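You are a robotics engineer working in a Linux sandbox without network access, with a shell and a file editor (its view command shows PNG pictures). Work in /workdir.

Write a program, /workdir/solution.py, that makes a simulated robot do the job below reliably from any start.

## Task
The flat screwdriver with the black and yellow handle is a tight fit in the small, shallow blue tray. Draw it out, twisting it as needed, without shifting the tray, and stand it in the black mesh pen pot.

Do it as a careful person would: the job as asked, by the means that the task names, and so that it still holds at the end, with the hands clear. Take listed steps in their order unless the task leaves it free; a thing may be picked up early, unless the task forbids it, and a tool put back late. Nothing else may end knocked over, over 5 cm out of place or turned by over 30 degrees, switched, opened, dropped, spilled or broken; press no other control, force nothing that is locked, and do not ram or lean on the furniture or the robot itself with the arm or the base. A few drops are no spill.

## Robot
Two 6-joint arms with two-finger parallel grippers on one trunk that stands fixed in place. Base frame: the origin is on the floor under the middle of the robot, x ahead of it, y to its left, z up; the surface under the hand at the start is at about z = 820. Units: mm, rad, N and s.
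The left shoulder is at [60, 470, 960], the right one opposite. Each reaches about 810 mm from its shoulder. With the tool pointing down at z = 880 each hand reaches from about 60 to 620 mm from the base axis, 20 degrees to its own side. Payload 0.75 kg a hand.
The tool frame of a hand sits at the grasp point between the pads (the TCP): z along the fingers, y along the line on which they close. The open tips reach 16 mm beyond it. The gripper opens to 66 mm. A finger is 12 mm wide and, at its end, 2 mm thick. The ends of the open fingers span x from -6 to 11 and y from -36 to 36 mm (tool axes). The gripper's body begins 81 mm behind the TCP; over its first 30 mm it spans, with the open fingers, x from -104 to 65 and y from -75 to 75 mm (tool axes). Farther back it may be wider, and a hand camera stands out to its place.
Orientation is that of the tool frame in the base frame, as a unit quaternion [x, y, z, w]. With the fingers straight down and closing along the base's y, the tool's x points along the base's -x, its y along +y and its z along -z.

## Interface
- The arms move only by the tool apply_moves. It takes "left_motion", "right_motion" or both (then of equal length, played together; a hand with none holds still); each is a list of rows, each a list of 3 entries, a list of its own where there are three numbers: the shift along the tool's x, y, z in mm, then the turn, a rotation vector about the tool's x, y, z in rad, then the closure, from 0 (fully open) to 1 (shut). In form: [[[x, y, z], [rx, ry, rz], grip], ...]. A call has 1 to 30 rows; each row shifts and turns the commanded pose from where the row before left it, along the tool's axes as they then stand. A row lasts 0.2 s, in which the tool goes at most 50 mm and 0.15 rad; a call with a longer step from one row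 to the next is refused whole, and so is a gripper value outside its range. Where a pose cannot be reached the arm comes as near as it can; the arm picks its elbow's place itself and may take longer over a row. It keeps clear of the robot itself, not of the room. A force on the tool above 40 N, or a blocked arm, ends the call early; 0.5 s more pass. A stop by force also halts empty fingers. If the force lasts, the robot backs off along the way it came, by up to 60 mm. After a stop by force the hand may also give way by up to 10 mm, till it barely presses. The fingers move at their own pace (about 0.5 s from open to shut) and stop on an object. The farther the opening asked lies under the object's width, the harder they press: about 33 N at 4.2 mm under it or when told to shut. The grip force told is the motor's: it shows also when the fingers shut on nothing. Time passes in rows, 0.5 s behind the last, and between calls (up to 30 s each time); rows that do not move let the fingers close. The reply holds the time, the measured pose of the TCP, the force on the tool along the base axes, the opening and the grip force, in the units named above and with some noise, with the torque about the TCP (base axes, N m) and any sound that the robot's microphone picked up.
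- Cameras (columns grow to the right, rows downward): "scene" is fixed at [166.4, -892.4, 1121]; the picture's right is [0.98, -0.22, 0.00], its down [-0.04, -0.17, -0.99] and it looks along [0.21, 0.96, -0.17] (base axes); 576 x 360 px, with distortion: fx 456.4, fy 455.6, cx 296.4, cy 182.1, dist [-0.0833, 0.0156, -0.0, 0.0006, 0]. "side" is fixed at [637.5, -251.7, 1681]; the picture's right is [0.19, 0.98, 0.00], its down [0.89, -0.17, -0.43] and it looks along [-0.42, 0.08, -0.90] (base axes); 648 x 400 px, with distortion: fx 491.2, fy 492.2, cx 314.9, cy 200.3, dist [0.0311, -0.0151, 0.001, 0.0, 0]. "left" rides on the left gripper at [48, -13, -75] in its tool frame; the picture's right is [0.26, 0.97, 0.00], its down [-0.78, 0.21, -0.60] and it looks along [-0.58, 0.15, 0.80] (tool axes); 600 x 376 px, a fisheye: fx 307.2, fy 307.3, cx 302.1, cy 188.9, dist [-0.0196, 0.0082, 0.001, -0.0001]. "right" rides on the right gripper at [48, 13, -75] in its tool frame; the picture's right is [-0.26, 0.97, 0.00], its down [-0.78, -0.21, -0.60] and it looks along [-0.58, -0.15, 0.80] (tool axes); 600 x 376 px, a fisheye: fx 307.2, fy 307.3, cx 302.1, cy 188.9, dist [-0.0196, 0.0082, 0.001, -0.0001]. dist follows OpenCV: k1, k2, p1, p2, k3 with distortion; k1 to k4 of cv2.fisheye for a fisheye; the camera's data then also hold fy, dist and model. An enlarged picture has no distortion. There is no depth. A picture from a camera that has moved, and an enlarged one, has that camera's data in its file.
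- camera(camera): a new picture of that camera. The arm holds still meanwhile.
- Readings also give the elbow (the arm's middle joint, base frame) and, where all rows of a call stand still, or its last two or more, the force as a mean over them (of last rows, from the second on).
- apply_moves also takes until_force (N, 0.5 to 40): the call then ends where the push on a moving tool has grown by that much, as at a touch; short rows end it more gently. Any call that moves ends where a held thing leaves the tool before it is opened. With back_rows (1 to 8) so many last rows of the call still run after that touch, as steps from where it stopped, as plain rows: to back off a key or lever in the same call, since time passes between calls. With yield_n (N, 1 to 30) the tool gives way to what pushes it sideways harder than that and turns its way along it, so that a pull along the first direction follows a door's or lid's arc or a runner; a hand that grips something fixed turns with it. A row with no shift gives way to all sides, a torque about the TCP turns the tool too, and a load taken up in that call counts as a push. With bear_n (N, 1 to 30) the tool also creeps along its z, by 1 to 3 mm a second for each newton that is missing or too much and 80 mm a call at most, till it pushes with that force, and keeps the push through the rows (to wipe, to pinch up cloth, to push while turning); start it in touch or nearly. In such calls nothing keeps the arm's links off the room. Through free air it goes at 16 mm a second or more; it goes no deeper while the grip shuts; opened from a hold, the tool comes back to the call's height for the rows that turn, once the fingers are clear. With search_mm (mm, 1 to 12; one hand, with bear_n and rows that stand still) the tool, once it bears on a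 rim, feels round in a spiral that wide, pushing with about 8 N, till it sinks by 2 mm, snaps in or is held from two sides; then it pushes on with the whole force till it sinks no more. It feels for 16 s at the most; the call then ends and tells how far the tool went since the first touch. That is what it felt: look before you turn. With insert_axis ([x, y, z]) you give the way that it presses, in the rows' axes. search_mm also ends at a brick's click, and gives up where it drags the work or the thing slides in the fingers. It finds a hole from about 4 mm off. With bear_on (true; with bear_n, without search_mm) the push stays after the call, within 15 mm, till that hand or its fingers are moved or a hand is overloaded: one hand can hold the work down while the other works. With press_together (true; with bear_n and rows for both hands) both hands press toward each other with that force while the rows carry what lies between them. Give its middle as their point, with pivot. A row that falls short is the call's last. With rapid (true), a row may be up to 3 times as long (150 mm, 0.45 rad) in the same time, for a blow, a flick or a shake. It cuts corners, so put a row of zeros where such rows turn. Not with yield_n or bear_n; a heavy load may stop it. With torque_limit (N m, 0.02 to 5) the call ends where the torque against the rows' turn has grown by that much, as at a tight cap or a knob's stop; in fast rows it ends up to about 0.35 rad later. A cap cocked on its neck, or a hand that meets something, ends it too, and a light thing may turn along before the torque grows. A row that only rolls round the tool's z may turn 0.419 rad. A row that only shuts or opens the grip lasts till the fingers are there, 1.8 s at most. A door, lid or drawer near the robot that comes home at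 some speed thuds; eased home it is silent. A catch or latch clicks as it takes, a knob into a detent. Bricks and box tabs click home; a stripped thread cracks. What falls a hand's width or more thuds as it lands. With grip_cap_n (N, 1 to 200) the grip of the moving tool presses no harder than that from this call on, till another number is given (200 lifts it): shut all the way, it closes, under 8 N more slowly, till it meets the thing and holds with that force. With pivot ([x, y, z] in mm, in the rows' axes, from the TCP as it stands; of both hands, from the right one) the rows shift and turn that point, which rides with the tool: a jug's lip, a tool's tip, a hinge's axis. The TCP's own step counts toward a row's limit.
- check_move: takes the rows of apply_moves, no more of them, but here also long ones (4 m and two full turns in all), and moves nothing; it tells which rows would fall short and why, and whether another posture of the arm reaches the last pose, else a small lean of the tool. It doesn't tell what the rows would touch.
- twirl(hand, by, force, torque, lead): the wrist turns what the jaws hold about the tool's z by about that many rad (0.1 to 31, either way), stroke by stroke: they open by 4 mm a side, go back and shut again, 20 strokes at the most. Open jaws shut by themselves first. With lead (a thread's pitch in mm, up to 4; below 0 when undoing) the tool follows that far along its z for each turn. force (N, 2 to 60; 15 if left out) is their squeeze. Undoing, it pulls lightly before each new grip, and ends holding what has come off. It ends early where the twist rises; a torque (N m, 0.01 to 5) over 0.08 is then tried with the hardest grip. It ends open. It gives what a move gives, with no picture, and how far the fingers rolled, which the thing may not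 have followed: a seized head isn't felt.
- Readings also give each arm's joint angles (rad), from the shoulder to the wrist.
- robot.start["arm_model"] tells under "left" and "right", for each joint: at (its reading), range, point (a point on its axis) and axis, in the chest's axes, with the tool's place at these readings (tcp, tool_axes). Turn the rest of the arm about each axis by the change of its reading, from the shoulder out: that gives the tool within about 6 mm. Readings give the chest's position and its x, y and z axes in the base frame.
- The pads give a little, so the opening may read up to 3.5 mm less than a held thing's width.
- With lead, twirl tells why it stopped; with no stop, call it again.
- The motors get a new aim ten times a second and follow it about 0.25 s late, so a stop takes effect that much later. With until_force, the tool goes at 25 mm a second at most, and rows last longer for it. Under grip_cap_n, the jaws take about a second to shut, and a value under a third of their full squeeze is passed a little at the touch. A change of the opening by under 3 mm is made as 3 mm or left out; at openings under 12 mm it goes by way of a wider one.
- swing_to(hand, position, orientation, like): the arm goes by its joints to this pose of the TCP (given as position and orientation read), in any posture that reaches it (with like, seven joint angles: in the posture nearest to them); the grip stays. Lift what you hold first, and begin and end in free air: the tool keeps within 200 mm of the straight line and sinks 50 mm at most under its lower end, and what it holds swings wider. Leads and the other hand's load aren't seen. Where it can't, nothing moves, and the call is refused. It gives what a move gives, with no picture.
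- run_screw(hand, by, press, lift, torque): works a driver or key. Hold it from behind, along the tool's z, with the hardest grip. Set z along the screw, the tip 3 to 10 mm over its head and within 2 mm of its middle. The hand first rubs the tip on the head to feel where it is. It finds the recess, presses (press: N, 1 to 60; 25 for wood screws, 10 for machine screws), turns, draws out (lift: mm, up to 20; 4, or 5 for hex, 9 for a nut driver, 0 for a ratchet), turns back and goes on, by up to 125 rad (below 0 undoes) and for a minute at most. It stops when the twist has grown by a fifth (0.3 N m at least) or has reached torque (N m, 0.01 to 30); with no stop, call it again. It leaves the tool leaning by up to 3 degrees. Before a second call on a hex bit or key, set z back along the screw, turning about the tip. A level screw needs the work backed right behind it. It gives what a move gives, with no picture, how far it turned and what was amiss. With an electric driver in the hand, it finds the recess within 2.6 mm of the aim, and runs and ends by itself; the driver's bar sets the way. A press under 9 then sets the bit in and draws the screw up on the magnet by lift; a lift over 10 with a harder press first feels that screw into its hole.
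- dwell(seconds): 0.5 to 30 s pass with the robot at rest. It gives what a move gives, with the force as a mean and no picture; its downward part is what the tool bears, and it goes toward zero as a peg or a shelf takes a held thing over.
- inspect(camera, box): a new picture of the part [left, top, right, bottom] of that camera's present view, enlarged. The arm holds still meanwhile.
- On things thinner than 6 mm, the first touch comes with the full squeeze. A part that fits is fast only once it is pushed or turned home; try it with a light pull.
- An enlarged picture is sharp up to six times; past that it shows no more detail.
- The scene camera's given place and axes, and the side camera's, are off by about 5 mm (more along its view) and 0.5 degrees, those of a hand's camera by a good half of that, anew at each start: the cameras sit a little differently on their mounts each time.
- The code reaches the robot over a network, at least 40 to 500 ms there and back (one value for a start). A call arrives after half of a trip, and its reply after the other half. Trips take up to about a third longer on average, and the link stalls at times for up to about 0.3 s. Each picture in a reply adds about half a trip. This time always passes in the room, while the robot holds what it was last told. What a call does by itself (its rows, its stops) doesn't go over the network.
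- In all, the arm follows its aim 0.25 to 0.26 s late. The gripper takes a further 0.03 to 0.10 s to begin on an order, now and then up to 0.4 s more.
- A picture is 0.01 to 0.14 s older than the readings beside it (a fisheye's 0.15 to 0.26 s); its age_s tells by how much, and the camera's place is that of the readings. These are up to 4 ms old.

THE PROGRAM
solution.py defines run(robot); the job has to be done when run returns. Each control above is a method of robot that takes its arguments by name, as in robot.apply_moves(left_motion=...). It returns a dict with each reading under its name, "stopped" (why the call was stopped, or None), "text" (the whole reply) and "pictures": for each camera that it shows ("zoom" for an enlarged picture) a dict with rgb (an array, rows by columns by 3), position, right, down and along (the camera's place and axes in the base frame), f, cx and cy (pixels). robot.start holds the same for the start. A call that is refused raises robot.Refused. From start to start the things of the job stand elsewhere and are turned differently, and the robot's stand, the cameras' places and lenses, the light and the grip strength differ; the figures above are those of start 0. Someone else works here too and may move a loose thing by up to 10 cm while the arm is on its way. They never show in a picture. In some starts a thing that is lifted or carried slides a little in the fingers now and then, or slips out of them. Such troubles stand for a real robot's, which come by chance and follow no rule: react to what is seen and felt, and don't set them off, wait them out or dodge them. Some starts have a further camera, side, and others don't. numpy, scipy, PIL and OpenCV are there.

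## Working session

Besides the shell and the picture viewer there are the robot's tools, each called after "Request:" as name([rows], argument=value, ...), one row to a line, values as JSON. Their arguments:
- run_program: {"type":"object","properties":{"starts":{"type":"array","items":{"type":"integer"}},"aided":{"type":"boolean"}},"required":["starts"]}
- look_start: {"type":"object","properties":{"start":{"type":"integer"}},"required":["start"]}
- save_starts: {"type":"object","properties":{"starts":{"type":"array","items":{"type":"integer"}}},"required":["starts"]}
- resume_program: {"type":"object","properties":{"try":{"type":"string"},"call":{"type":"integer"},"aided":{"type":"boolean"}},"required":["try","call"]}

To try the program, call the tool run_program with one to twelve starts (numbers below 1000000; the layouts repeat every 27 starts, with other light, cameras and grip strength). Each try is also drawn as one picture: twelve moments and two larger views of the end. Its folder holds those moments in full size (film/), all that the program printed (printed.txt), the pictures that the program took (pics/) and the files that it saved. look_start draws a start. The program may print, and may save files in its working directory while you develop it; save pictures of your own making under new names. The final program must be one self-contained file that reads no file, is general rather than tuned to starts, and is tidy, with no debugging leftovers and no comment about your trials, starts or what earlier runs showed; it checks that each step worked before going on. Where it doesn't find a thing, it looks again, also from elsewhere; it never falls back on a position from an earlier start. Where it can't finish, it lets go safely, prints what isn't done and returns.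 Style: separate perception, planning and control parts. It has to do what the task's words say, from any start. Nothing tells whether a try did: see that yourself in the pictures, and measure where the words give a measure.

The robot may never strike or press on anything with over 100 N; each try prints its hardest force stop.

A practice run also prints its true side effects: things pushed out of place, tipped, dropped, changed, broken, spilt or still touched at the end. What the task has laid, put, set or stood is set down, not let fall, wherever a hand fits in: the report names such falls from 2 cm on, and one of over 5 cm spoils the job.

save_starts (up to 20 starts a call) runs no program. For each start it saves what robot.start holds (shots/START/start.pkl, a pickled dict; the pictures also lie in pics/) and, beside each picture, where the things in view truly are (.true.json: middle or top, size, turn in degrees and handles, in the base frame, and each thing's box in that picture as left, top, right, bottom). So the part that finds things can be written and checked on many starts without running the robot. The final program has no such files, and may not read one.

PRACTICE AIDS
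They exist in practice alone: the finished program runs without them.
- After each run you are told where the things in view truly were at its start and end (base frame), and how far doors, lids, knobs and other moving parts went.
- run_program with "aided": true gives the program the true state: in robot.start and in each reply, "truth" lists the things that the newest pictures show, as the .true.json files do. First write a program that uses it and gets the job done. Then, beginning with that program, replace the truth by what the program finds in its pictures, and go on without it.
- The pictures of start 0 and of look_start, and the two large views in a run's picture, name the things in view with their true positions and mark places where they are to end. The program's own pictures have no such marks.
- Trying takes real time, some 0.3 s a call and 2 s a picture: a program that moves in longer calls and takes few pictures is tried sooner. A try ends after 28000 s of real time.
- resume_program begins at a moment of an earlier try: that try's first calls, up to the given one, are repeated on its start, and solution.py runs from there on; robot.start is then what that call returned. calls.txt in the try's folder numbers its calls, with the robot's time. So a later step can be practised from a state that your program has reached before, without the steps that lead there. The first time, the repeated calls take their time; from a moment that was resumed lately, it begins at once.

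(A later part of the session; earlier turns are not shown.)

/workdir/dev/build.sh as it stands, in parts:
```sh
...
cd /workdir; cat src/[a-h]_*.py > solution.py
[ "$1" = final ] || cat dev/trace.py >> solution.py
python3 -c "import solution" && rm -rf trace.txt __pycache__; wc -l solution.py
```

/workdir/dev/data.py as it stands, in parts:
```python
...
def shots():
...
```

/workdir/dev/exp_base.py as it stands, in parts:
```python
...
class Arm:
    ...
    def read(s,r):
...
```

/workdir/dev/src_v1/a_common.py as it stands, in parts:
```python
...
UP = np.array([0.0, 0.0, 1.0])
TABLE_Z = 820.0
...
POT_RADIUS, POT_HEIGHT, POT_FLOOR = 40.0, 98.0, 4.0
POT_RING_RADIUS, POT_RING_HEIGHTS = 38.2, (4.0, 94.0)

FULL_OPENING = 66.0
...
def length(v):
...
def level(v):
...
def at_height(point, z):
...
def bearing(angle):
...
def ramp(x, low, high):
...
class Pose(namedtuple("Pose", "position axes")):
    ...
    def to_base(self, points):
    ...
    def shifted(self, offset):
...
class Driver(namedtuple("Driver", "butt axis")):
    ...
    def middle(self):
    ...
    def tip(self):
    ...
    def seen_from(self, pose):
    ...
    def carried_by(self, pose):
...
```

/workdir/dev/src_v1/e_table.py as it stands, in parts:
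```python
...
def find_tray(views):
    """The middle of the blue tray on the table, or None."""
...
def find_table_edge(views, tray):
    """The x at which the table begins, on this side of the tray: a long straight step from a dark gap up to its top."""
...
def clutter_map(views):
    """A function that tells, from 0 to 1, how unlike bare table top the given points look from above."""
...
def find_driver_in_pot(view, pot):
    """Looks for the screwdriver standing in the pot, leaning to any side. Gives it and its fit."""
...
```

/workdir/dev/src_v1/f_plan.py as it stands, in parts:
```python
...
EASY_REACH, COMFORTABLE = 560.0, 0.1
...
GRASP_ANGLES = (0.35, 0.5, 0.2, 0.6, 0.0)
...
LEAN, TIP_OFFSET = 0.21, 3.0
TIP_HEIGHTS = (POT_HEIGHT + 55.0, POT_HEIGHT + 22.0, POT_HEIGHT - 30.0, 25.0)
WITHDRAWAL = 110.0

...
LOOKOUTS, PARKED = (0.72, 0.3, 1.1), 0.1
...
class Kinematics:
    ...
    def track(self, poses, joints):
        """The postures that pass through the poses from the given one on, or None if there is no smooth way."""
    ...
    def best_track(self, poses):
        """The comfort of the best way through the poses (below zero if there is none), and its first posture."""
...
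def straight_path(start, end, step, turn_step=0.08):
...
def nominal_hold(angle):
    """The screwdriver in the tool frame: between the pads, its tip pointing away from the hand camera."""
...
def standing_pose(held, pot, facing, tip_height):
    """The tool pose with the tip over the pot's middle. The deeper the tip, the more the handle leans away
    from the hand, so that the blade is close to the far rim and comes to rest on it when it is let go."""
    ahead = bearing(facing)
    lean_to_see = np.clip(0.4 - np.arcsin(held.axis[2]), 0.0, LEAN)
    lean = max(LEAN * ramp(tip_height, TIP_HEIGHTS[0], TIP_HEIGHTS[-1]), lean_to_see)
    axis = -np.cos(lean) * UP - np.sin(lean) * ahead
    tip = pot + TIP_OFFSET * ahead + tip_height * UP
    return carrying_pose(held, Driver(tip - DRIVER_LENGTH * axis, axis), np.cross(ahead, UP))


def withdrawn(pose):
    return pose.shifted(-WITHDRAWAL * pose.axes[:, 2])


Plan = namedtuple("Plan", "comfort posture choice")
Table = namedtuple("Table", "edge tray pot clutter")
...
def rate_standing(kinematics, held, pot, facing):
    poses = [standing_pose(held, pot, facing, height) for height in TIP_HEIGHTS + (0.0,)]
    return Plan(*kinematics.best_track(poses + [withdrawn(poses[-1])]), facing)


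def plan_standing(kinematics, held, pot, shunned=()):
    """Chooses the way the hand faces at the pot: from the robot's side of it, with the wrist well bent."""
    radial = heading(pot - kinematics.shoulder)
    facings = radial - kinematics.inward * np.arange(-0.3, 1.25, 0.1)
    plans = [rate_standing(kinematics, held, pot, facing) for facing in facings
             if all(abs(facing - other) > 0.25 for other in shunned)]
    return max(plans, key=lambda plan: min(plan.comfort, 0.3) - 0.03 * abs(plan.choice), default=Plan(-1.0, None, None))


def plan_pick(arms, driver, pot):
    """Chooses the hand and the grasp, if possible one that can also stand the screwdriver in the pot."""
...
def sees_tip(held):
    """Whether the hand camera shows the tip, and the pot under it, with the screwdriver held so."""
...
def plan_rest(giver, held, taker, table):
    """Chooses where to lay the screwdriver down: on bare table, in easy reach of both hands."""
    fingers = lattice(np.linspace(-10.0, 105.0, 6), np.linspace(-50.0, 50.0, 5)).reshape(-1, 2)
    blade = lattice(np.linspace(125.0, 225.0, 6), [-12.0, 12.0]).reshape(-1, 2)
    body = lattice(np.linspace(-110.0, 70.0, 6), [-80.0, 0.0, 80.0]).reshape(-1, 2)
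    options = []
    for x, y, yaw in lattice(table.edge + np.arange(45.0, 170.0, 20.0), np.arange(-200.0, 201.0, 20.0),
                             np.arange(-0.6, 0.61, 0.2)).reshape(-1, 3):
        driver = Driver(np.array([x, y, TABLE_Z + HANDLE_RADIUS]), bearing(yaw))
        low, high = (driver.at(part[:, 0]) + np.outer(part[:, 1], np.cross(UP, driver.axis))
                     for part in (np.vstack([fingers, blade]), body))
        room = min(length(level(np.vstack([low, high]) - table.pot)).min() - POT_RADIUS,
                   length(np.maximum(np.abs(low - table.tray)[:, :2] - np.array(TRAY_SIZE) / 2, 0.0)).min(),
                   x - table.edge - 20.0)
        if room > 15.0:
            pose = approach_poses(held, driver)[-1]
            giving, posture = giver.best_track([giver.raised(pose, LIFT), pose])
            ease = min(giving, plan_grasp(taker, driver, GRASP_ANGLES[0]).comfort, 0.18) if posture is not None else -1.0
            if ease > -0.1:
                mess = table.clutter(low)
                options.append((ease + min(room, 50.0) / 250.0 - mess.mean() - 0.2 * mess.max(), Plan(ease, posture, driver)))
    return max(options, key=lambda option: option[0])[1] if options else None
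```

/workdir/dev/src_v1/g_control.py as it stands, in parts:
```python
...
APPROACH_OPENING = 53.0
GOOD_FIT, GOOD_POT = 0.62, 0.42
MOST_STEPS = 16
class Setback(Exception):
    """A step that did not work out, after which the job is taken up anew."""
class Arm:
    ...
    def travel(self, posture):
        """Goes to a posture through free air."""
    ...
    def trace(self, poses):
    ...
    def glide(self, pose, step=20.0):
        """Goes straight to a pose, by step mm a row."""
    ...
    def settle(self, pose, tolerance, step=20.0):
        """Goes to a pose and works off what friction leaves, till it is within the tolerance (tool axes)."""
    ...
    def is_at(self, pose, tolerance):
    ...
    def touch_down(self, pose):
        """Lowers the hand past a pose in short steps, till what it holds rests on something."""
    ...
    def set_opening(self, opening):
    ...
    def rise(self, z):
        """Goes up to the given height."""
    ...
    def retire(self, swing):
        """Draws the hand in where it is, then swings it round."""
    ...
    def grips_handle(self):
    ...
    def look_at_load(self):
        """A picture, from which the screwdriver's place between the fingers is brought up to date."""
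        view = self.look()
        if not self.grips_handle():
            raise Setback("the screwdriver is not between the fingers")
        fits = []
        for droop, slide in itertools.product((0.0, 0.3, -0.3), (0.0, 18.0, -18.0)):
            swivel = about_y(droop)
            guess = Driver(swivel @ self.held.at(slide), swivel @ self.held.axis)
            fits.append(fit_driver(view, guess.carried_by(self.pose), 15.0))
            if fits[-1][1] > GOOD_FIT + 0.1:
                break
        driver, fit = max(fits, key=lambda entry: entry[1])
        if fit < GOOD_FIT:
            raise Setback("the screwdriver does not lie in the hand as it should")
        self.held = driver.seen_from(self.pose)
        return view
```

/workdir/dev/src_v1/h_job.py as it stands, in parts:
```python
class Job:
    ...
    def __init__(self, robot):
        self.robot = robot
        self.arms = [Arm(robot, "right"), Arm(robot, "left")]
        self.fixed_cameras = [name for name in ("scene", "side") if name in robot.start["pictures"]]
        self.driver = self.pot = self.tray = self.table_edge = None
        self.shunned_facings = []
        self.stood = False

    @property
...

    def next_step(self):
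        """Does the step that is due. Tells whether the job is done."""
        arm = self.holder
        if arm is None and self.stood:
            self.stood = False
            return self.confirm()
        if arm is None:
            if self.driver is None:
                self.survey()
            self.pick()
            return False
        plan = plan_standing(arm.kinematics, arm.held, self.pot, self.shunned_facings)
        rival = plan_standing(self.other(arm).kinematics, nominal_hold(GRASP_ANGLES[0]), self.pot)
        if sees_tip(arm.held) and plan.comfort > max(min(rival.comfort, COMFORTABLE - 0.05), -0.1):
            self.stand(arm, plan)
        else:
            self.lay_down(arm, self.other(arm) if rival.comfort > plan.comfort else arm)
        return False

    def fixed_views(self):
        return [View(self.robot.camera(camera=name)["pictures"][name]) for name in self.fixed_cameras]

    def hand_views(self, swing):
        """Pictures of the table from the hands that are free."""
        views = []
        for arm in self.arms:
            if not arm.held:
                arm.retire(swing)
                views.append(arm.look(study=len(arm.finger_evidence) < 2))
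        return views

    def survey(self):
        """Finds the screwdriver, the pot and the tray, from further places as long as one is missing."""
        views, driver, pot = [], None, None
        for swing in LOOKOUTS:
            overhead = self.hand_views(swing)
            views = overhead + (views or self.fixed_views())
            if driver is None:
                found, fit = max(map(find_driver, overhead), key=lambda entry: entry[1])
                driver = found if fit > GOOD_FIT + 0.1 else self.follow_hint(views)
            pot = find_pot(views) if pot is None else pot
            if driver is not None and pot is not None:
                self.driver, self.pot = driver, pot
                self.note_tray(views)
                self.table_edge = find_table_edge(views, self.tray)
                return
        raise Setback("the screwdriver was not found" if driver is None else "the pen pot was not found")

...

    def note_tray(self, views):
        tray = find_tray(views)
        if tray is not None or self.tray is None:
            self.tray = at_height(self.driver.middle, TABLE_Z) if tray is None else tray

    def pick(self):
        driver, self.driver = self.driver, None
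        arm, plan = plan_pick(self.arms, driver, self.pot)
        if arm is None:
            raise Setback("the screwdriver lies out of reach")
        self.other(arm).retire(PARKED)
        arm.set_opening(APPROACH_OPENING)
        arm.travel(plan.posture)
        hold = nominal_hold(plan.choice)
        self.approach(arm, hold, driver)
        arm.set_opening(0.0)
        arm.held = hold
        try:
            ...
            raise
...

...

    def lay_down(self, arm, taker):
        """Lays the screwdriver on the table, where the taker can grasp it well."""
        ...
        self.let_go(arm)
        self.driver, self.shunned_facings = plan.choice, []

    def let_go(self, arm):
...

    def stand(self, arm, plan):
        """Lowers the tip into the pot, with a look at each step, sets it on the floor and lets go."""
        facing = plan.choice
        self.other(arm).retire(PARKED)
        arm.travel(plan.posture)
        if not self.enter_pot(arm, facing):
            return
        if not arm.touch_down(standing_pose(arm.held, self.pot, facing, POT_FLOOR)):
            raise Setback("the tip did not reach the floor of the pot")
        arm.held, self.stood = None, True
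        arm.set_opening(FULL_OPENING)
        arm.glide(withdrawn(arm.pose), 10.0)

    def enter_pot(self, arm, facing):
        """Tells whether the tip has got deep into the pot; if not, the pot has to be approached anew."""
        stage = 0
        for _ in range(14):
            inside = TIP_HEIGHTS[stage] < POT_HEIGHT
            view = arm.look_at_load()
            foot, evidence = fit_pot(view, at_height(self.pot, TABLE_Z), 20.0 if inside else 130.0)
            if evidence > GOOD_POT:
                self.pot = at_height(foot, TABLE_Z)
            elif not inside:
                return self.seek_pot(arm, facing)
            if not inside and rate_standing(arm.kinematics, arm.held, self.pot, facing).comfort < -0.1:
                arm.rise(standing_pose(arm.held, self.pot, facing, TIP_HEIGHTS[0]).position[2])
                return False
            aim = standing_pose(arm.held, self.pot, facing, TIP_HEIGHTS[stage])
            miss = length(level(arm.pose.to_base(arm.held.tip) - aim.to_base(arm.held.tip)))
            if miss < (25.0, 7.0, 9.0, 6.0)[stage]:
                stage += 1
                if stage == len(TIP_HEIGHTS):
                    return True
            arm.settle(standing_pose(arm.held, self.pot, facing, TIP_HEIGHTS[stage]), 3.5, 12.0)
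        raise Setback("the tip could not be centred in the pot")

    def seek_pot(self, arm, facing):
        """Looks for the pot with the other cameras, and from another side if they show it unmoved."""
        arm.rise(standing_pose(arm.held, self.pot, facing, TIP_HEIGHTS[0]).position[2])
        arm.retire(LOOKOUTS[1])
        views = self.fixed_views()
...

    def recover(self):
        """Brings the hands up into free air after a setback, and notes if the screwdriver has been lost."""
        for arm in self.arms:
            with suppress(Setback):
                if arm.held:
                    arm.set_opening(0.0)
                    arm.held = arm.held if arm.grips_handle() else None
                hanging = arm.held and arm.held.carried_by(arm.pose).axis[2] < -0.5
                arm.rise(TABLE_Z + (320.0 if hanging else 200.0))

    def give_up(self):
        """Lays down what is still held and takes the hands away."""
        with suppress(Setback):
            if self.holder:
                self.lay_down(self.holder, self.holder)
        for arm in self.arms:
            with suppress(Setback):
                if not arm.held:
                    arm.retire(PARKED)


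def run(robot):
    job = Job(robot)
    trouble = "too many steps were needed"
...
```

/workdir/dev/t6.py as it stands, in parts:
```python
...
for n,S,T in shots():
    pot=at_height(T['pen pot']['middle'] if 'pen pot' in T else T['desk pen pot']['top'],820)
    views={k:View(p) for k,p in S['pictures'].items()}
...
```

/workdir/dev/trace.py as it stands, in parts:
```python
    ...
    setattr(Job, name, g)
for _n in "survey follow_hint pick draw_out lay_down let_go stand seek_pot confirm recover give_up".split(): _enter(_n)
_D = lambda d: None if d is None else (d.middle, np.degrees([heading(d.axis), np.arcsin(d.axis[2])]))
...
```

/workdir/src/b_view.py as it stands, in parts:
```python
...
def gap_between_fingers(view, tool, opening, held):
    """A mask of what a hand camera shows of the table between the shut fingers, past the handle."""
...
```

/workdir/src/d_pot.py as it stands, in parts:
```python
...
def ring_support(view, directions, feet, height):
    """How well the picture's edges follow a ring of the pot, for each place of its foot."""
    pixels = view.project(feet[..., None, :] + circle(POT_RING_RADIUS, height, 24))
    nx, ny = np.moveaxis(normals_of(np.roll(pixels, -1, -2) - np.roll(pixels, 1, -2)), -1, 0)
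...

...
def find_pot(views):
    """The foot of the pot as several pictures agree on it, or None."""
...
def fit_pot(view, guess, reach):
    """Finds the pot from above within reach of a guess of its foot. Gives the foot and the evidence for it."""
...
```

```bash
cd /workdir; python3 - <<'EOF'
exec(open('dev/data.py').read())
n,S,T=next(shots()); print(T['pen pot'], T['desk pen pot'])
EOF
cat dev/t.py | head -30
```

```text
{'name': 'pen pot', 'centre': [380.0, -60.0, 869.0], 'size': [80.0, 80.0, 98.0], 'yaw': 89.0, 'tilt': 0, 'foot_top_z': [820.0, 918.0], 'box': [111, 50, 228, 168]} {'name': 'desk pen pot', 'top': [380.0, -60.0, 824.0], 'size': [55.0, 55.0], 'yaw': 89.0}
exec(open('dev/data.py').read())
F=table_lattice(*WORK_AREA); OUT=[]
for n,S,T in shots():
    p=np.array(T['pen pot']['centre']); line=f'{n:4d}'; near=length(level(F-p))<40; far=length(level(F-p))>70; M={}
    for c,pic in sorted(S['pictures'].items()):
        v=View(pic); t0=time.time(); E=pot_evidence(v,F); M[c]=E
        k=np.unravel_index((E*near).argmax(),E.shape); j=np.unravel_index((E*far).argmax(),E.shape)
        line+=f' |{c} {E[k]:.2f} d{length(level(F[k]-p)):3.0f} / {E[j]:.2f}'
        OUT.append((E[j],n,c,crop(v,F[j]+[0,0,50],100)))
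    print(line,round(time.time()-t0,1),flush=True)
OUT.sort(key=lambda o:-o[0]); montage([o[3] for o in OUT[:32]],'dev/m1.png',16,120,[f'{o[1]}{o[2]} {o[0]:.2f}' for o in OUT])
```

```bash
cd /workdir; sed -i "s/T\['pen pot'\]\['middle'\] if 'pen pot' in T else T\['desk pen pot'\]\['top'\]/T['pen pot']['centre']/" dev/t6.py; python3 dev/t6.py | tail -n +5
```

```text
Still running in the background as job /tmp/bash_jobs.1000/d13de8dfdcc6 (pid 3921).
```

```bash
cd /workdir; python3 - <<'EOF'
def sub(path, old, new):
    s=open(path).read(); assert s.count(old)==1,(path,old,s.count(old)); open(path,'w').write(s.replace(old,new))
def between(path, a, b, new):
    s=open(path).read(); i=s.index(a); j=s.index(b,i); open(path,'w').write(s[:i]+new+s[j:])
P='src/f_plan.py'
sub(P,'''TIP_HEIGHTS = (POT_HEIGHT + 55.0, POT_HEIGHT + 22.0, POT_HEIGHT - 30.0, 25.0)
''','''VIEWING_HEIGHT, TIP_HEIGHTS = POT_HEIGHT + 55.0, (POT_HEIGHT + 22.0, POT_HEIGHT - 30.0, 25.0)
GAP_OFFSET = 28.0
SEARCH_PATTERN = ((0, 0), (0, 75), (0, -75), (-70, -75), (-70, 0), (-70, 75), (70, 75), (70, 0), (70, -75))
''')
sub(P,'ramp(tip_height, TIP_HEIGHTS[0], TIP_HEIGHTS[-1])','ramp(tip_height, VIEWING_HEIGHT, TIP_HEIGHTS[-1])')
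sub(P,'''def withdrawn(pose):''','''def viewing_poses(kinematics, held, pot, facing):
    """Tool poses from which to look for the pot. From the first, the hand camera, which sits to one side,
    shows the given place midway between the fingers; the others lie round it."""
    pose, ahead = standing_pose(held, pot, facing, VIEWING_HEIGHT), bearing(facing)
    outward = kinematics.inward * np.cross(ahead, UP)
    return [pose.shifted(along * ahead + (GAP_OFFSET + across) * outward) for along, across in SEARCH_PATTERN]


def withdrawn(pose):''')
sub(P,'''    return Plan(*kinematics.best_track(poses + [withdrawn(poses[-1])]), facing)''','''    first = viewing_poses(kinematics, held, pot, facing)[0]
    return Plan(*kinematics.best_track([first, *poses, withdrawn(poses[-1])]), facing)''')
sub(P,'''def plan_standing(kinematics, held, pot, shunned=()):''','''def plan_standing(kinematics, held, pot, tried=()):''')
sub(P,'for other in shunned)]','for other in tried)]')
sub('src/a_common.py','POT_RING_RADIUS, POT_RING_HEIGHTS = 38.2, (4.0, 94.0)','POT_RING_HEIGHTS = (4.0, 94.0)')
s=open('src/d_pot.py').read().replace('POT_RING_RADIUS','POT_RADIUS'); open('src/d_pot.py','w').write(s)
G='src/g_control.py'
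sub(G,'GOOD_FIT, GOOD_POT = 0.62, 0.42','GOOD_FIT, GOOD_POT = 0.62, 0.44')
sub(G,'''        self.held = driver.seen_from(self.pose)
        return view''','''        self.held = driver.seen_from(self.pose)
        view.unhidden = gap_between_fingers(view, self.pose, self.opening, self.held)
        return view''')
H='src/h_job.py'
sub(H,'''        self.driver = self.pot = self.tray = self.table_edge = None
        self.shunned_facings = []
        self.stood = False
''','''        self.pot = self.tray = self.table_edge = None
        self.tried_facings = []
        self.left_at_pot = False
''')
between(H,'    def next_step(self):','    def fixed_views','''    def next_step(self):
        """Does the step that is due. Tells whether the job is done."""
        if self.holder:
            self.deliver(self.holder)
        elif self.left_at_pot and self.confirm():
            return True
        else:
            self.pick(self.arms, self.survey())
        return False

    def deliver(self, arm):
        """Stands the screwdriver in the pot, or lays it down for the other hand or for a better grasp."""
        other = self.other(arm)
        plan = plan_standing(arm.kinematics, arm.held, self.pot, self.tried_facings)
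        possible = sees_tip(arm.held) and plan.comfort > -0.1 and len(self.tried_facings) < 2
        afresh = {taker: min(plan_standing(taker.kinematics, nominal_hold(GRASP_ANGLES[0]), self.pot).comfort,
                             COMFORTABLE / 2) for taker in (arm, other)}
        if not possible or plan.comfort < afresh[other]:
            table = self.survey_table()
            for taker in [other] if possible else sorted(afresh, key=afresh.get, reverse=True):
                rest = plan_rest(arm.kinematics, arm.held, taker.kinematics, table)
                if rest:
                    self.lay_down(arm, rest)
                    return self.pick([taker], rest.choice)
        if not possible:
            self.tried_facings = []
            raise Setback("there is no free place to lay the screwdriver down")
        return self.stand(arm, plan)

''')
sub(H,'''        """Finds the screwdriver, the pot and the tray, from further places as long as one is missing."""''','''        """Finds the screwdriver, which it gives, the pot and the tray, from further places while one is missing."""''')
sub(H,'''                self.driver, self.pot = driver, pot
                self.note_tray(views)
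                self.table_edge = find_table_edge(views, self.tray)
                return
''','''                tray = find_tray(views)
                self.pot, self.tray = pot, at_height(driver.middle, TABLE_Z) if tray is None else tray
                self.table_edge = find_table_edge(views, self.tray)
                return driver
''')
between(H,'    def note_tray','        if arm is None:\n            raise Setback("the screwdriver lies out','''    def survey_table(self):
        """Looks with the free hand and the fixed cameras at what stands on the table."""
        views = self.hand_views(LOOKOUTS[0]) + self.fixed_views()
        pot, tray = find_pot(views), find_tray(views)
        self.pot = self.pot if pot is None else pot
        self.tray = self.tray if tray is None else tray
        return Table(self.table_edge, self.tray, self.pot, clutter_map(views))

    def pick(self, arms, driver):
        """Grasps the lying screwdriver by its handle, with the best suited of the given arms, and lifts it."""
        self.tried_facings, self.left_at_pot = [], False
        arm, plan = plan_pick(arms, driver, self.pot)
''')
between(H,'    def lay_down','        arm.travel(plan.posture)\n        for rise','''    def lay_down(self, arm, plan):
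        """Lays the screwdriver on the table."""
        self.other(arm).retire(PARKED)
''')
sub(H,'''        self.driver, self.shunned_facings = plan.choice, []
''','')
between(H,'    def stand(self','    def recover','''    def stand(self, arm, plan):
        """Lowers the tip into the pot, sets it on the floor and lets go."""
        facing = plan.choice
        self.tried_facings.append(facing)
        self.other(arm).retire(PARKED)
        arm.travel(plan.posture)
        if not self.scan_for_pot(arm, facing):
            self.seek_pot(arm)
        elif rate_standing(arm.kinematics, arm.held, self.pot, facing).comfort > -0.1:
            self.enter_pot(arm, facing)
            if not arm.touch_down(standing_pose(arm.held, self.pot, facing, POT_FLOOR)):
                raise Setback("the tip did not reach the floor of the pot")
            arm.held, self.left_at_pot = None, True
            arm.set_opening(FULL_OPENING)
            arm.glide(withdrawn(arm.pose), 10.0)

    def spot_pot(self, arm, reach):
        """Looks past the screwdriver for the pot, within reach of the tip. Tells whether it is there."""
        view = arm.look_at_load()
        foot, evidence = fit_pot(view, arm.pose.to_base(arm.held.tip), reach)
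        if evidence > GOOD_POT:
            self.pot = foot
        return evidence > GOOD_POT

    def scan_for_pot(self, arm, facing):
        """Looks for the pot where it was last seen, then round that place. Tells whether it was found."""
        for pose in viewing_poses(arm.kinematics, arm.held, self.pot, facing):
            if arm.kinematics.track(straight_path(arm.pose, pose, 20.0), arm.joints):
                if not arm.is_at(pose, 15.0):
                    arm.glide(pose)
                if self.spot_pot(arm, 110.0):
                    return True
        return False

    def seek_pot(self, arm):
        """Draws the loaded hand out of the way and looks for the pot with the other cameras."""
        arm.retire(LOOKOUTS[1])
        views = self.fixed_views()
        for swing in LOOKOUTS:
            views += self.hand_views(swing)
            pot = find_pot(views)
            if pot is not None:
                self.pot = pot
                return
        raise Setback("the pen pot was not found")

    def enter_pot(self, arm, facing):
        """Steps down into the pot, each step only when a look shows the tip over its middle."""
        for height, tolerance in zip(TIP_HEIGHTS, (7.0, 9.0, 7.0)):
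            for _ in range(5):
                arm.settle(standing_pose(arm.held, self.pot, facing, height), 3.5, 12.0)
                if not self.spot_pot(arm, 110.0 if height > POT_HEIGHT else 30.0):
                    raise Setback("the pen pot is not under the tip")
                aim = standing_pose(arm.held, self.pot, facing, height)
                if length(level(arm.pose.to_base(arm.held.tip) - aim.to_base(arm.held.tip))) < tolerance:
                    break
            else:
                raise Setback("the tip could not be centred in the pot")

    def confirm(self):
        """Takes the hands away and tells whether the screwdriver is seen standing in the pot by itself."""
        for arm in self.arms:
            arm.rise(TABLE_Z + 290.0)
        return any(find_driver_in_pot(view, self.pot)[1] > 0.45
                   for swing in LOOKOUTS for view in self.hand_views(swing) + self.fixed_views())

''')
between(H,'    def recover','\n\ndef run','''    def recover(self):
        """Brings the hands up into free air after a setback, and notes if the screwdriver has been lost."""
        for arm in self.arms:
            with suppress(Setback):
                hanging = arm.held is not None and arm.held.carried_by(arm.pose).axis[2] < -0.5
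                if arm.held:
                    arm.set_opening(0.0)
                    if not arm.grips_handle():
                        arm.held, self.left_at_pot = None, hanging
                arm.rise(TABLE_Z + (320.0 if hanging else 200.0))

    def give_up(self):
        """Lays down what is still held and takes the hands away."""
        with suppress(Setback):
            arm = self.holder
            rest = arm and plan_rest(arm.kinematics, arm.held, arm.kinematics, self.survey_table())
            if rest:
                self.lay_down(arm, rest)
        for arm in self.arms:
            with suppress(Setback):
                if not arm.held:
                    arm.retire(PARKED)
''')
T='dev/trace.py'
sub(T,'"survey follow_hint pick draw_out lay_down let_go stand seek_pot confirm recover give_up"','"survey follow_hint pick draw_out deliver survey_table lay_down let_go stand scan_for_pot enter_pot seek_pot confirm recover give_up"')
EOF
cat /tmp/bash_jobs.1000/d13de8dfdcc6/stdout; dev/build.sh
```

```text
1219 solution.py
```

```bash
cat /tmp/bash_jobs.1000/d13de8dfdcc6/stdout
```

```text
('all', 38.2) true [ 1.63  3.58  4.86  6.51 12.59 20.67] false [ 2.66  4.05  9.51 17.16 22.69]
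('all', 40) true [ 0.61  3.4   5.06  6.88 12.55 19.98] false [ 1.43  3.97  8.87 16.19 24.06]
('left', 38.2) true [0.16 0.47 0.69 0.76 0.87 0.9 ] false [0.18 0.26 0.33 0.41 0.53]
('left', 40) true [0.14 0.45 0.76 0.81 0.88 0.9 ] false [0.18 0.24 0.33 0.42 0.56]
('right', 38.2) true [0.   0.   0.05 0.15 0.8  0.83] false [0.07 0.1  0.33 0.4  0.52]
('right', 40) true [0.   0.   0.06 0.14 0.81 0.85] false [0.07 0.09 0.32 0.41 0.54]
('scene', 38.2) true [0.3  0.59 0.7  0.74 0.83 0.84] false [0.18 0.23 0.3  0.4  0.62]
('scene', 40) true [0.27 0.59 0.67 0.75 0.86 0.89] false [0.17 0.21 0.29 0.4  0.62]
('side', 38.2) true [0.34 0.52 0.61 0.66 0.78 0.85] false [0.19 0.21 0.29 0.39 0.43]
('side', 40) true [0.31 0.54 0.63 0.72 0.84 0.91] false [0.18 0.21 0.28 0.36 0.41]
[[ 7. 16.  9. 11.  5.  3.  4.  8.  9.  7.  6.  5.  6. 11.  7.  8.  9.  8. 18.  1.  4.  7.  5.  9.  7.  4. 15.  4.  5. 12.  3.  4. 11. 20.  3.  3.  4.  7.  5. 13.  6.  7.]
 [13. 20. 10. 11.  5.  3.  5. 16. 11.  8.  8.  5. 11. 14. 13. 15. 12.  9. 24.  1.  5.  9.  9. 14. 11.  6. 21.  4.  6. 13.  3. 12. 16. 22.  5.  4.  5.  7.  4. 15.  4.  8.]]
```

Request:
run_program(starts=[1,24,25,26,101,28,44,29,43,37,40,41])

```text
start 1: the program ran to its end; ended at 88 s after 66 calls; force stops 0; side effects: none; picture: runs/013_start1/film.png
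truly, at the start (base frame, mm): flat screwdriver middle [443.0, -217.0, 880.0], turned 35.0 degrees; desk pen pot top [341.0, 37.0, 824.0], turned 38.0 degrees; parts tray middle [450.0, -220.0, 845.0], turned 0.0 degrees; pen pot middle [341.0, 37.0, 869.0], turned 38.0 degrees; tape roll middle [560.0, -80.0, 844.0], turned 0.0 degrees; film roll middle [540.0, -480.0, 990.0], turned 0.0 degrees; tea box middle [720.0, 100.0, 855.0], turned 70.0 degrees; soap box middle [650.0, 300.0, 850.0], turned 80.0 degrees
truly, at the end (base frame, mm): flat screwdriver middle [371.0, 41.0, 922.0], turned 176.0 degrees; desk pen pot top [340.0, 37.0, 824.0], turned 38.0 degrees; parts tray middle [449.0, -220.0, 845.0], turned 0.0 degrees; film roll middle [540.0, -480.0, 990.0], turned 0.0 degrees; pen pot middle [340.0, 37.0, 869.0], turned 38.0 degrees
Done: the screwdriver stands in the pen pot.

start 24: the program ran to its end; ended at 120 s after 65 calls; force stops 0; side effects: none; picture: runs/013_start24/film.png
truly, at the start (base frame, mm): flat screwdriver middle [443.0, -217.0, 880.0], turned 35.0 degrees; desk pen pot top [409.0, 51.0, 824.0], turned -59.0 degrees; parts tray middle [450.0, -220.0, 845.0], turned 0.0 degrees; pen pot middle [409.0, 51.0, 869.0], turned -59.0 degrees; film roll middle [540.0, -480.0, 990.0], turned 0.0 degrees; tape roll middle [560.0, -80.0, 844.0], turned 0.0 degrees
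truly, at the end (base frame, mm): flat screwdriver middle [428.0, 72.0, 921.0], turned -135.0 degrees; desk pen pot top [408.0, 50.0, 824.0], turned -59.0 degrees; parts tray middle [449.0, -220.0, 845.0], turned 0.0 degrees; film roll middle [540.0, -480.0, 990.0], turned 0.0 degrees; pen pot middle [408.0, 50.0, 869.0], turned -59.0 degrees
Done: the screwdriver stands in the pen pot.

start 25: the program ran to its end; ended at 107 s after 76 calls; force stops 0; side effects: none; picture: runs/013_start25/film.png
truly, at the start (base frame, mm): flat screwdriver middle [443.0, -167.0, 880.0], turned 35.0 degrees; desk pen pot top [350.0, 80.0, 824.0], turned -69.0 degrees; parts tray middle [450.0, -170.0, 845.0], turned 0.0 degrees; pen pot middle [350.0, 80.0, 869.0], turned -69.0 degrees; tape roll middle [560.0, -30.0, 844.0], turned 0.0 degrees; film roll middle [540.0, -430.0, 990.0], turned 0.0 degrees; tea box middle [720.0, 150.0, 855.0], turned 70.0 degrees; soap box middle [650.0, 350.0, 850.0], turned 80.0 degrees
truly, at the end (base frame, mm): flat screwdriver middle [370.0, 102.0, 922.0], turned -146.0 degrees; desk pen pot top [349.0, 79.0, 824.0], turned -69.0 degrees; parts tray middle [450.0, -170.0, 845.0], turned 0.0 degrees; film roll middle [540.0, -430.0, 990.0], turned 0.0 degrees; pen pot middle [349.0, 79.0, 869.0], turned -69.0 degrees
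Done: the screwdriver stands in the pen pot.

start 26: the program ran to its end; ended at 107 s after 72 calls; force stops 0; side effects: none; picture: runs/013_start26/film.png
truly, at the start (base frame, mm): flat screwdriver middle [443.0, -167.0, 880.0], turned 35.0 degrees; desk pen pot top [401.0, -9.0, 824.0], turned -63.0 degrees; parts tray middle [450.0, -170.0, 845.0], turned 0.0 degrees; pen pot middle [401.0, -9.0, 869.0], turned -63.0 degrees; tape roll middle [560.0, -30.0, 844.0], turned 0.0 degrees; film roll middle [540.0, -430.0, 990.0], turned 0.0 degrees; tea box middle [720.0, 150.0, 855.0], turned 70.0 degrees
truly, at the end (base frame, mm): flat screwdriver middle [426.0, 3.0, 922.0], turned -170.0 degrees; desk pen pot top [398.0, -10.0, 824.0], turned -63.0 degrees; parts tray middle [450.0, -170.0, 845.0], turned 0.0 degrees; film roll middle [540.0, -430.0, 990.0], turned 0.0 degrees
Done: the screwdriver stands in the pen pot.

start 101: the program ran to its end; ended at 368 s after 249 calls; force stops 0; side effects: none; picture: runs/013_start101/film.png
truly, at the start (base frame, mm): flat screwdriver middle [543.0, -167.0, 880.0], turned 35.0 degrees; desk pen pot top [468.0, 170.0, 824.0], turned -111.0 degrees; parts tray middle [550.0, -170.0, 845.0], turned 0.0 degrees; pen pot middle [468.0, 170.0, 869.0], turned -111.0 degrees; tape roll middle [660.0, -30.0, 844.0], turned 0.0 degrees; film roll middle [640.0, -430.0, 990.0], turned 0.0 degrees; soap box middle [750.0, 350.0, 850.0], turned 80.0 degrees
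truly, at the end (base frame, mm): flat screwdriver middle [495.0, 173.0, 922.0], turned 174.0 degrees; desk pen pot top [465.0, 172.0, 824.0], turned -111.0 degrees; parts tray middle [550.0, -170.0, 845.0], turned 0.0 degrees; pen pot middle [465.0, 172.0, 869.0], turned -111.0 degrees; film roll middle [640.0, -430.0, 990.0], turned 0.0 degrees
Trying again: the screwdriver is not where it was.
Trying again: the left arm was stopped: stopped in row 7 (left hand): the held thing left the tool; the commanded pose is now the measured one.
Done: the screwdriver stands in the pen pot.

start 28: the program ran to its end; ended at 110 s after 76 calls; force stops 0; side effects: none; picture: runs/013_start28/film.png
truly, at the start (base frame, mm): flat screwdriver middle [443.0, -217.0, 880.0], turned 35.0 degrees; desk pen pot top [341.0, 37.0, 824.0], turned 38.0 degrees; parts tray middle [450.0, -220.0, 845.0], turned 0.0 degrees; pen pot middle [341.0, 37.0, 869.0], turned 38.0 degrees; tape roll middle [560.0, -80.0, 844.0], turned 0.0 degrees; film roll middle [540.0, -480.0, 990.0], turned 0.0 degrees
truly, at the end (base frame, mm): flat screwdriver middle [371.0, 40.0, 922.0], turned -164.0 degrees; desk pen pot top [340.0, 37.0, 824.0], turned 39.0 degrees; parts tray middle [450.0, -221.0, 845.0], turned 0.0 degrees; film roll middle [540.0, -480.0, 990.0], turned 0.0 degrees; pen pot middle [340.0, 37.0, 869.0], turned 39.0 degrees
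Done: the screwdriver stands in the pen pot.

start 44: the program ran to its end; ended at 184 s after 129 calls; force stops 0; side effects: none; picture: runs/013_start44/film.png
truly, at the start (base frame, mm): flat screwdriver middle [543.0, -167.0, 880.0], turned 35.0 degrees; desk pen pot top [542.0, 60.0, 824.0], turned -87.0 degrees; parts tray middle [550.0, -170.0, 845.0], turned 0.0 degrees; pen pot middle [542.0, 60.0, 869.0], turned -87.0 degrees; film roll middle [640.0, -430.0, 990.0], turned 0.0 degrees
truly, at the end (base frame, mm): flat screwdriver middle [568.0, 46.0, 922.0], turned 151.0 degrees; desk pen pot top [540.0, 61.0, 824.0], turned -87.0 degrees; parts tray middle [548.0, -171.0, 845.0], turned 0.0 degrees
Done: the screwdriver stands in the pen pot.

start 29: the program ran to its end; ended at 226 s after 125 calls; force stops 0; side effects: none; picture: runs/013_start29/film.png
truly, at the start (base frame, mm): flat screwdriver middle [543.0, -117.0, 880.0], turned 35.0 degrees; desk pen pot top [562.0, 270.0, 824.0], turned -54.0 degrees; parts tray middle [550.0, -120.0, 845.0], turned 0.0 degrees; soap box middle [600.0, -760.0, 850.0], turned 5.0 degrees; pen pot middle [562.0, 270.0, 869.0], turned -54.0 degrees; tea box middle [630.0, -900.0, 855.0], turned -20.0 degrees; film roll middle [640.0, -380.0, 990.0], turned 0.0 degrees
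truly, at the end (base frame, mm): flat screwdriver middle [590.0, 275.0, 922.0], turned -164.0 degrees; desk pen pot top [560.0, 270.0, 824.0], turned -54.0 degrees; parts tray middle [550.0, -120.0, 845.0], turned 0.0 degrees; film roll middle [640.0, -380.0, 990.0], turned 0.0 degrees
Done: the screwdriver stands in the pen pot.

start 43: the program ran to its end; ended at 111 s after 70 calls; force stops 0; side effects: none; picture: runs/013_start43/film.png
truly, at the start (base frame, mm): flat screwdriver middle [443.0, -167.0, 880.0], turned 35.0 degrees; desk pen pot top [275.0, 107.0, 824.0], turned -42.0 degrees; parts tray middle [450.0, -170.0, 845.0], turned 0.0 degrees; pen pot middle [275.0, 107.0, 869.0], turned -42.0 degrees; tape roll middle [560.0, -30.0, 844.0], turned 0.0 degrees; film roll middle [540.0, -430.0, 990.0], turned 0.0 degrees; tea box middle [720.0, 150.0, 855.0], turned 70.0 degrees; soap box middle [650.0, 350.0, 850.0], turned 80.0 degrees
truly, at the end (base frame, mm): flat screwdriver middle [295.0, 127.0, 922.0], turned -146.0 degrees; desk pen pot top [273.0, 106.0, 824.0], turned -42.0 degrees; parts tray middle [449.0, -169.0, 845.0], turned 0.0 degrees; film roll middle [540.0, -430.0, 990.0], turned 0.0 degrees; pen pot middle [273.0, 106.0, 869.0], turned -42.0 degrees
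Done: the screwdriver stands in the pen pot.

start 37: the program ran to its end; ended at 93 s after 74 calls; force stops 0; side effects: none; picture: runs/013_start37/film.png
truly, at the start (base frame, mm): flat screwdriver middle [493.0, -217.0, 880.0], turned 35.0 degrees; desk pen pot top [456.0, -46.0, 824.0], turned -104.0 degrees; parts tray middle [500.0, -220.0, 845.0], turned 0.0 degrees; pen pot middle [456.0, -46.0, 869.0], turned -104.0 degrees; tape roll middle [610.0, -80.0, 844.0], turned 0.0 degrees; film roll middle [590.0, -480.0, 990.0], turned 0.0 degrees
truly, at the end (base frame, mm): flat screwdriver middle [483.0, -42.0, 922.0], turned -177.0 degrees; desk pen pot top [454.0, -46.0, 824.0], turned -104.0 degrees; parts tray middle [500.0, -221.0, 845.0], turned 0.0 degrees; film roll middle [590.0, -480.0, 990.0], turned 0.0 degrees
Done: the screwdriver stands in the pen pot.

start 40: the program ran to its end; ended at 203 s after 121 calls; force stops 0; side effects: none; picture: runs/013_start40/film.png
truly, at the start (base frame, mm): flat screwdriver middle [443.0, -217.0, 880.0], turned 35.0 degrees; desk pen pot top [465.0, 112.0, 824.0], turned -103.0 degrees; parts tray middle [450.0, -220.0, 845.0], turned 0.0 degrees; tape roll middle [560.0, -80.0, 844.0], turned 0.0 degrees; pen pot middle [465.0, 112.0, 869.0], turned -103.0 degrees; film roll middle [540.0, -480.0, 990.0], turned 0.0 degrees
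truly, at the end (base frame, mm): flat screwdriver middle [493.0, 116.0, 921.0], turned -180.0 degrees; desk pen pot top [463.0, 112.0, 824.0], turned -103.0 degrees; parts tray middle [450.0, -220.0, 845.0], turned 0.0 degrees; film roll middle [540.0, -480.0, 990.0], turned 0.0 degrees; pen pot middle [463.0, 112.0, 869.0], turned -103.0 degrees
Done: the screwdriver stands in the pen pot.

start 41: the program ran to its end; ended at 171 s after 126 calls; force stops 0; side effects: none; picture: runs/013_start41/film.png
truly, at the start (base frame, mm): flat screwdriver middle [443.0, -167.0, 880.0], turned 35.0 degrees; desk pen pot top [526.0, 134.0, 824.0], turned 120.0 degrees; parts tray middle [450.0, -170.0, 845.0], turned 0.0 degrees; pen pot middle [526.0, 134.0, 869.0], turned 120.0 degrees; tape roll middle [560.0, -30.0, 844.0], turned 0.0 degrees; film roll middle [540.0, -430.0, 990.0], turned 0.0 degrees; soap box middle [650.0, 350.0, 850.0], turned 80.0 degrees; tea box middle [720.0, 150.0, 855.0], turned 70.0 degrees
truly, at the end (base frame, mm): flat screwdriver middle [556.0, 134.0, 922.0], turned 163.0 degrees; desk pen pot top [525.0, 135.0, 824.0], turned 119.0 degrees; parts tray middle [450.0, -171.0, 845.0], turned 0.0 degrees; film roll middle [540.0, -430.0, 990.0], turned 0.0 degrees
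Done: the screwdriver stands in the pen pot.
```

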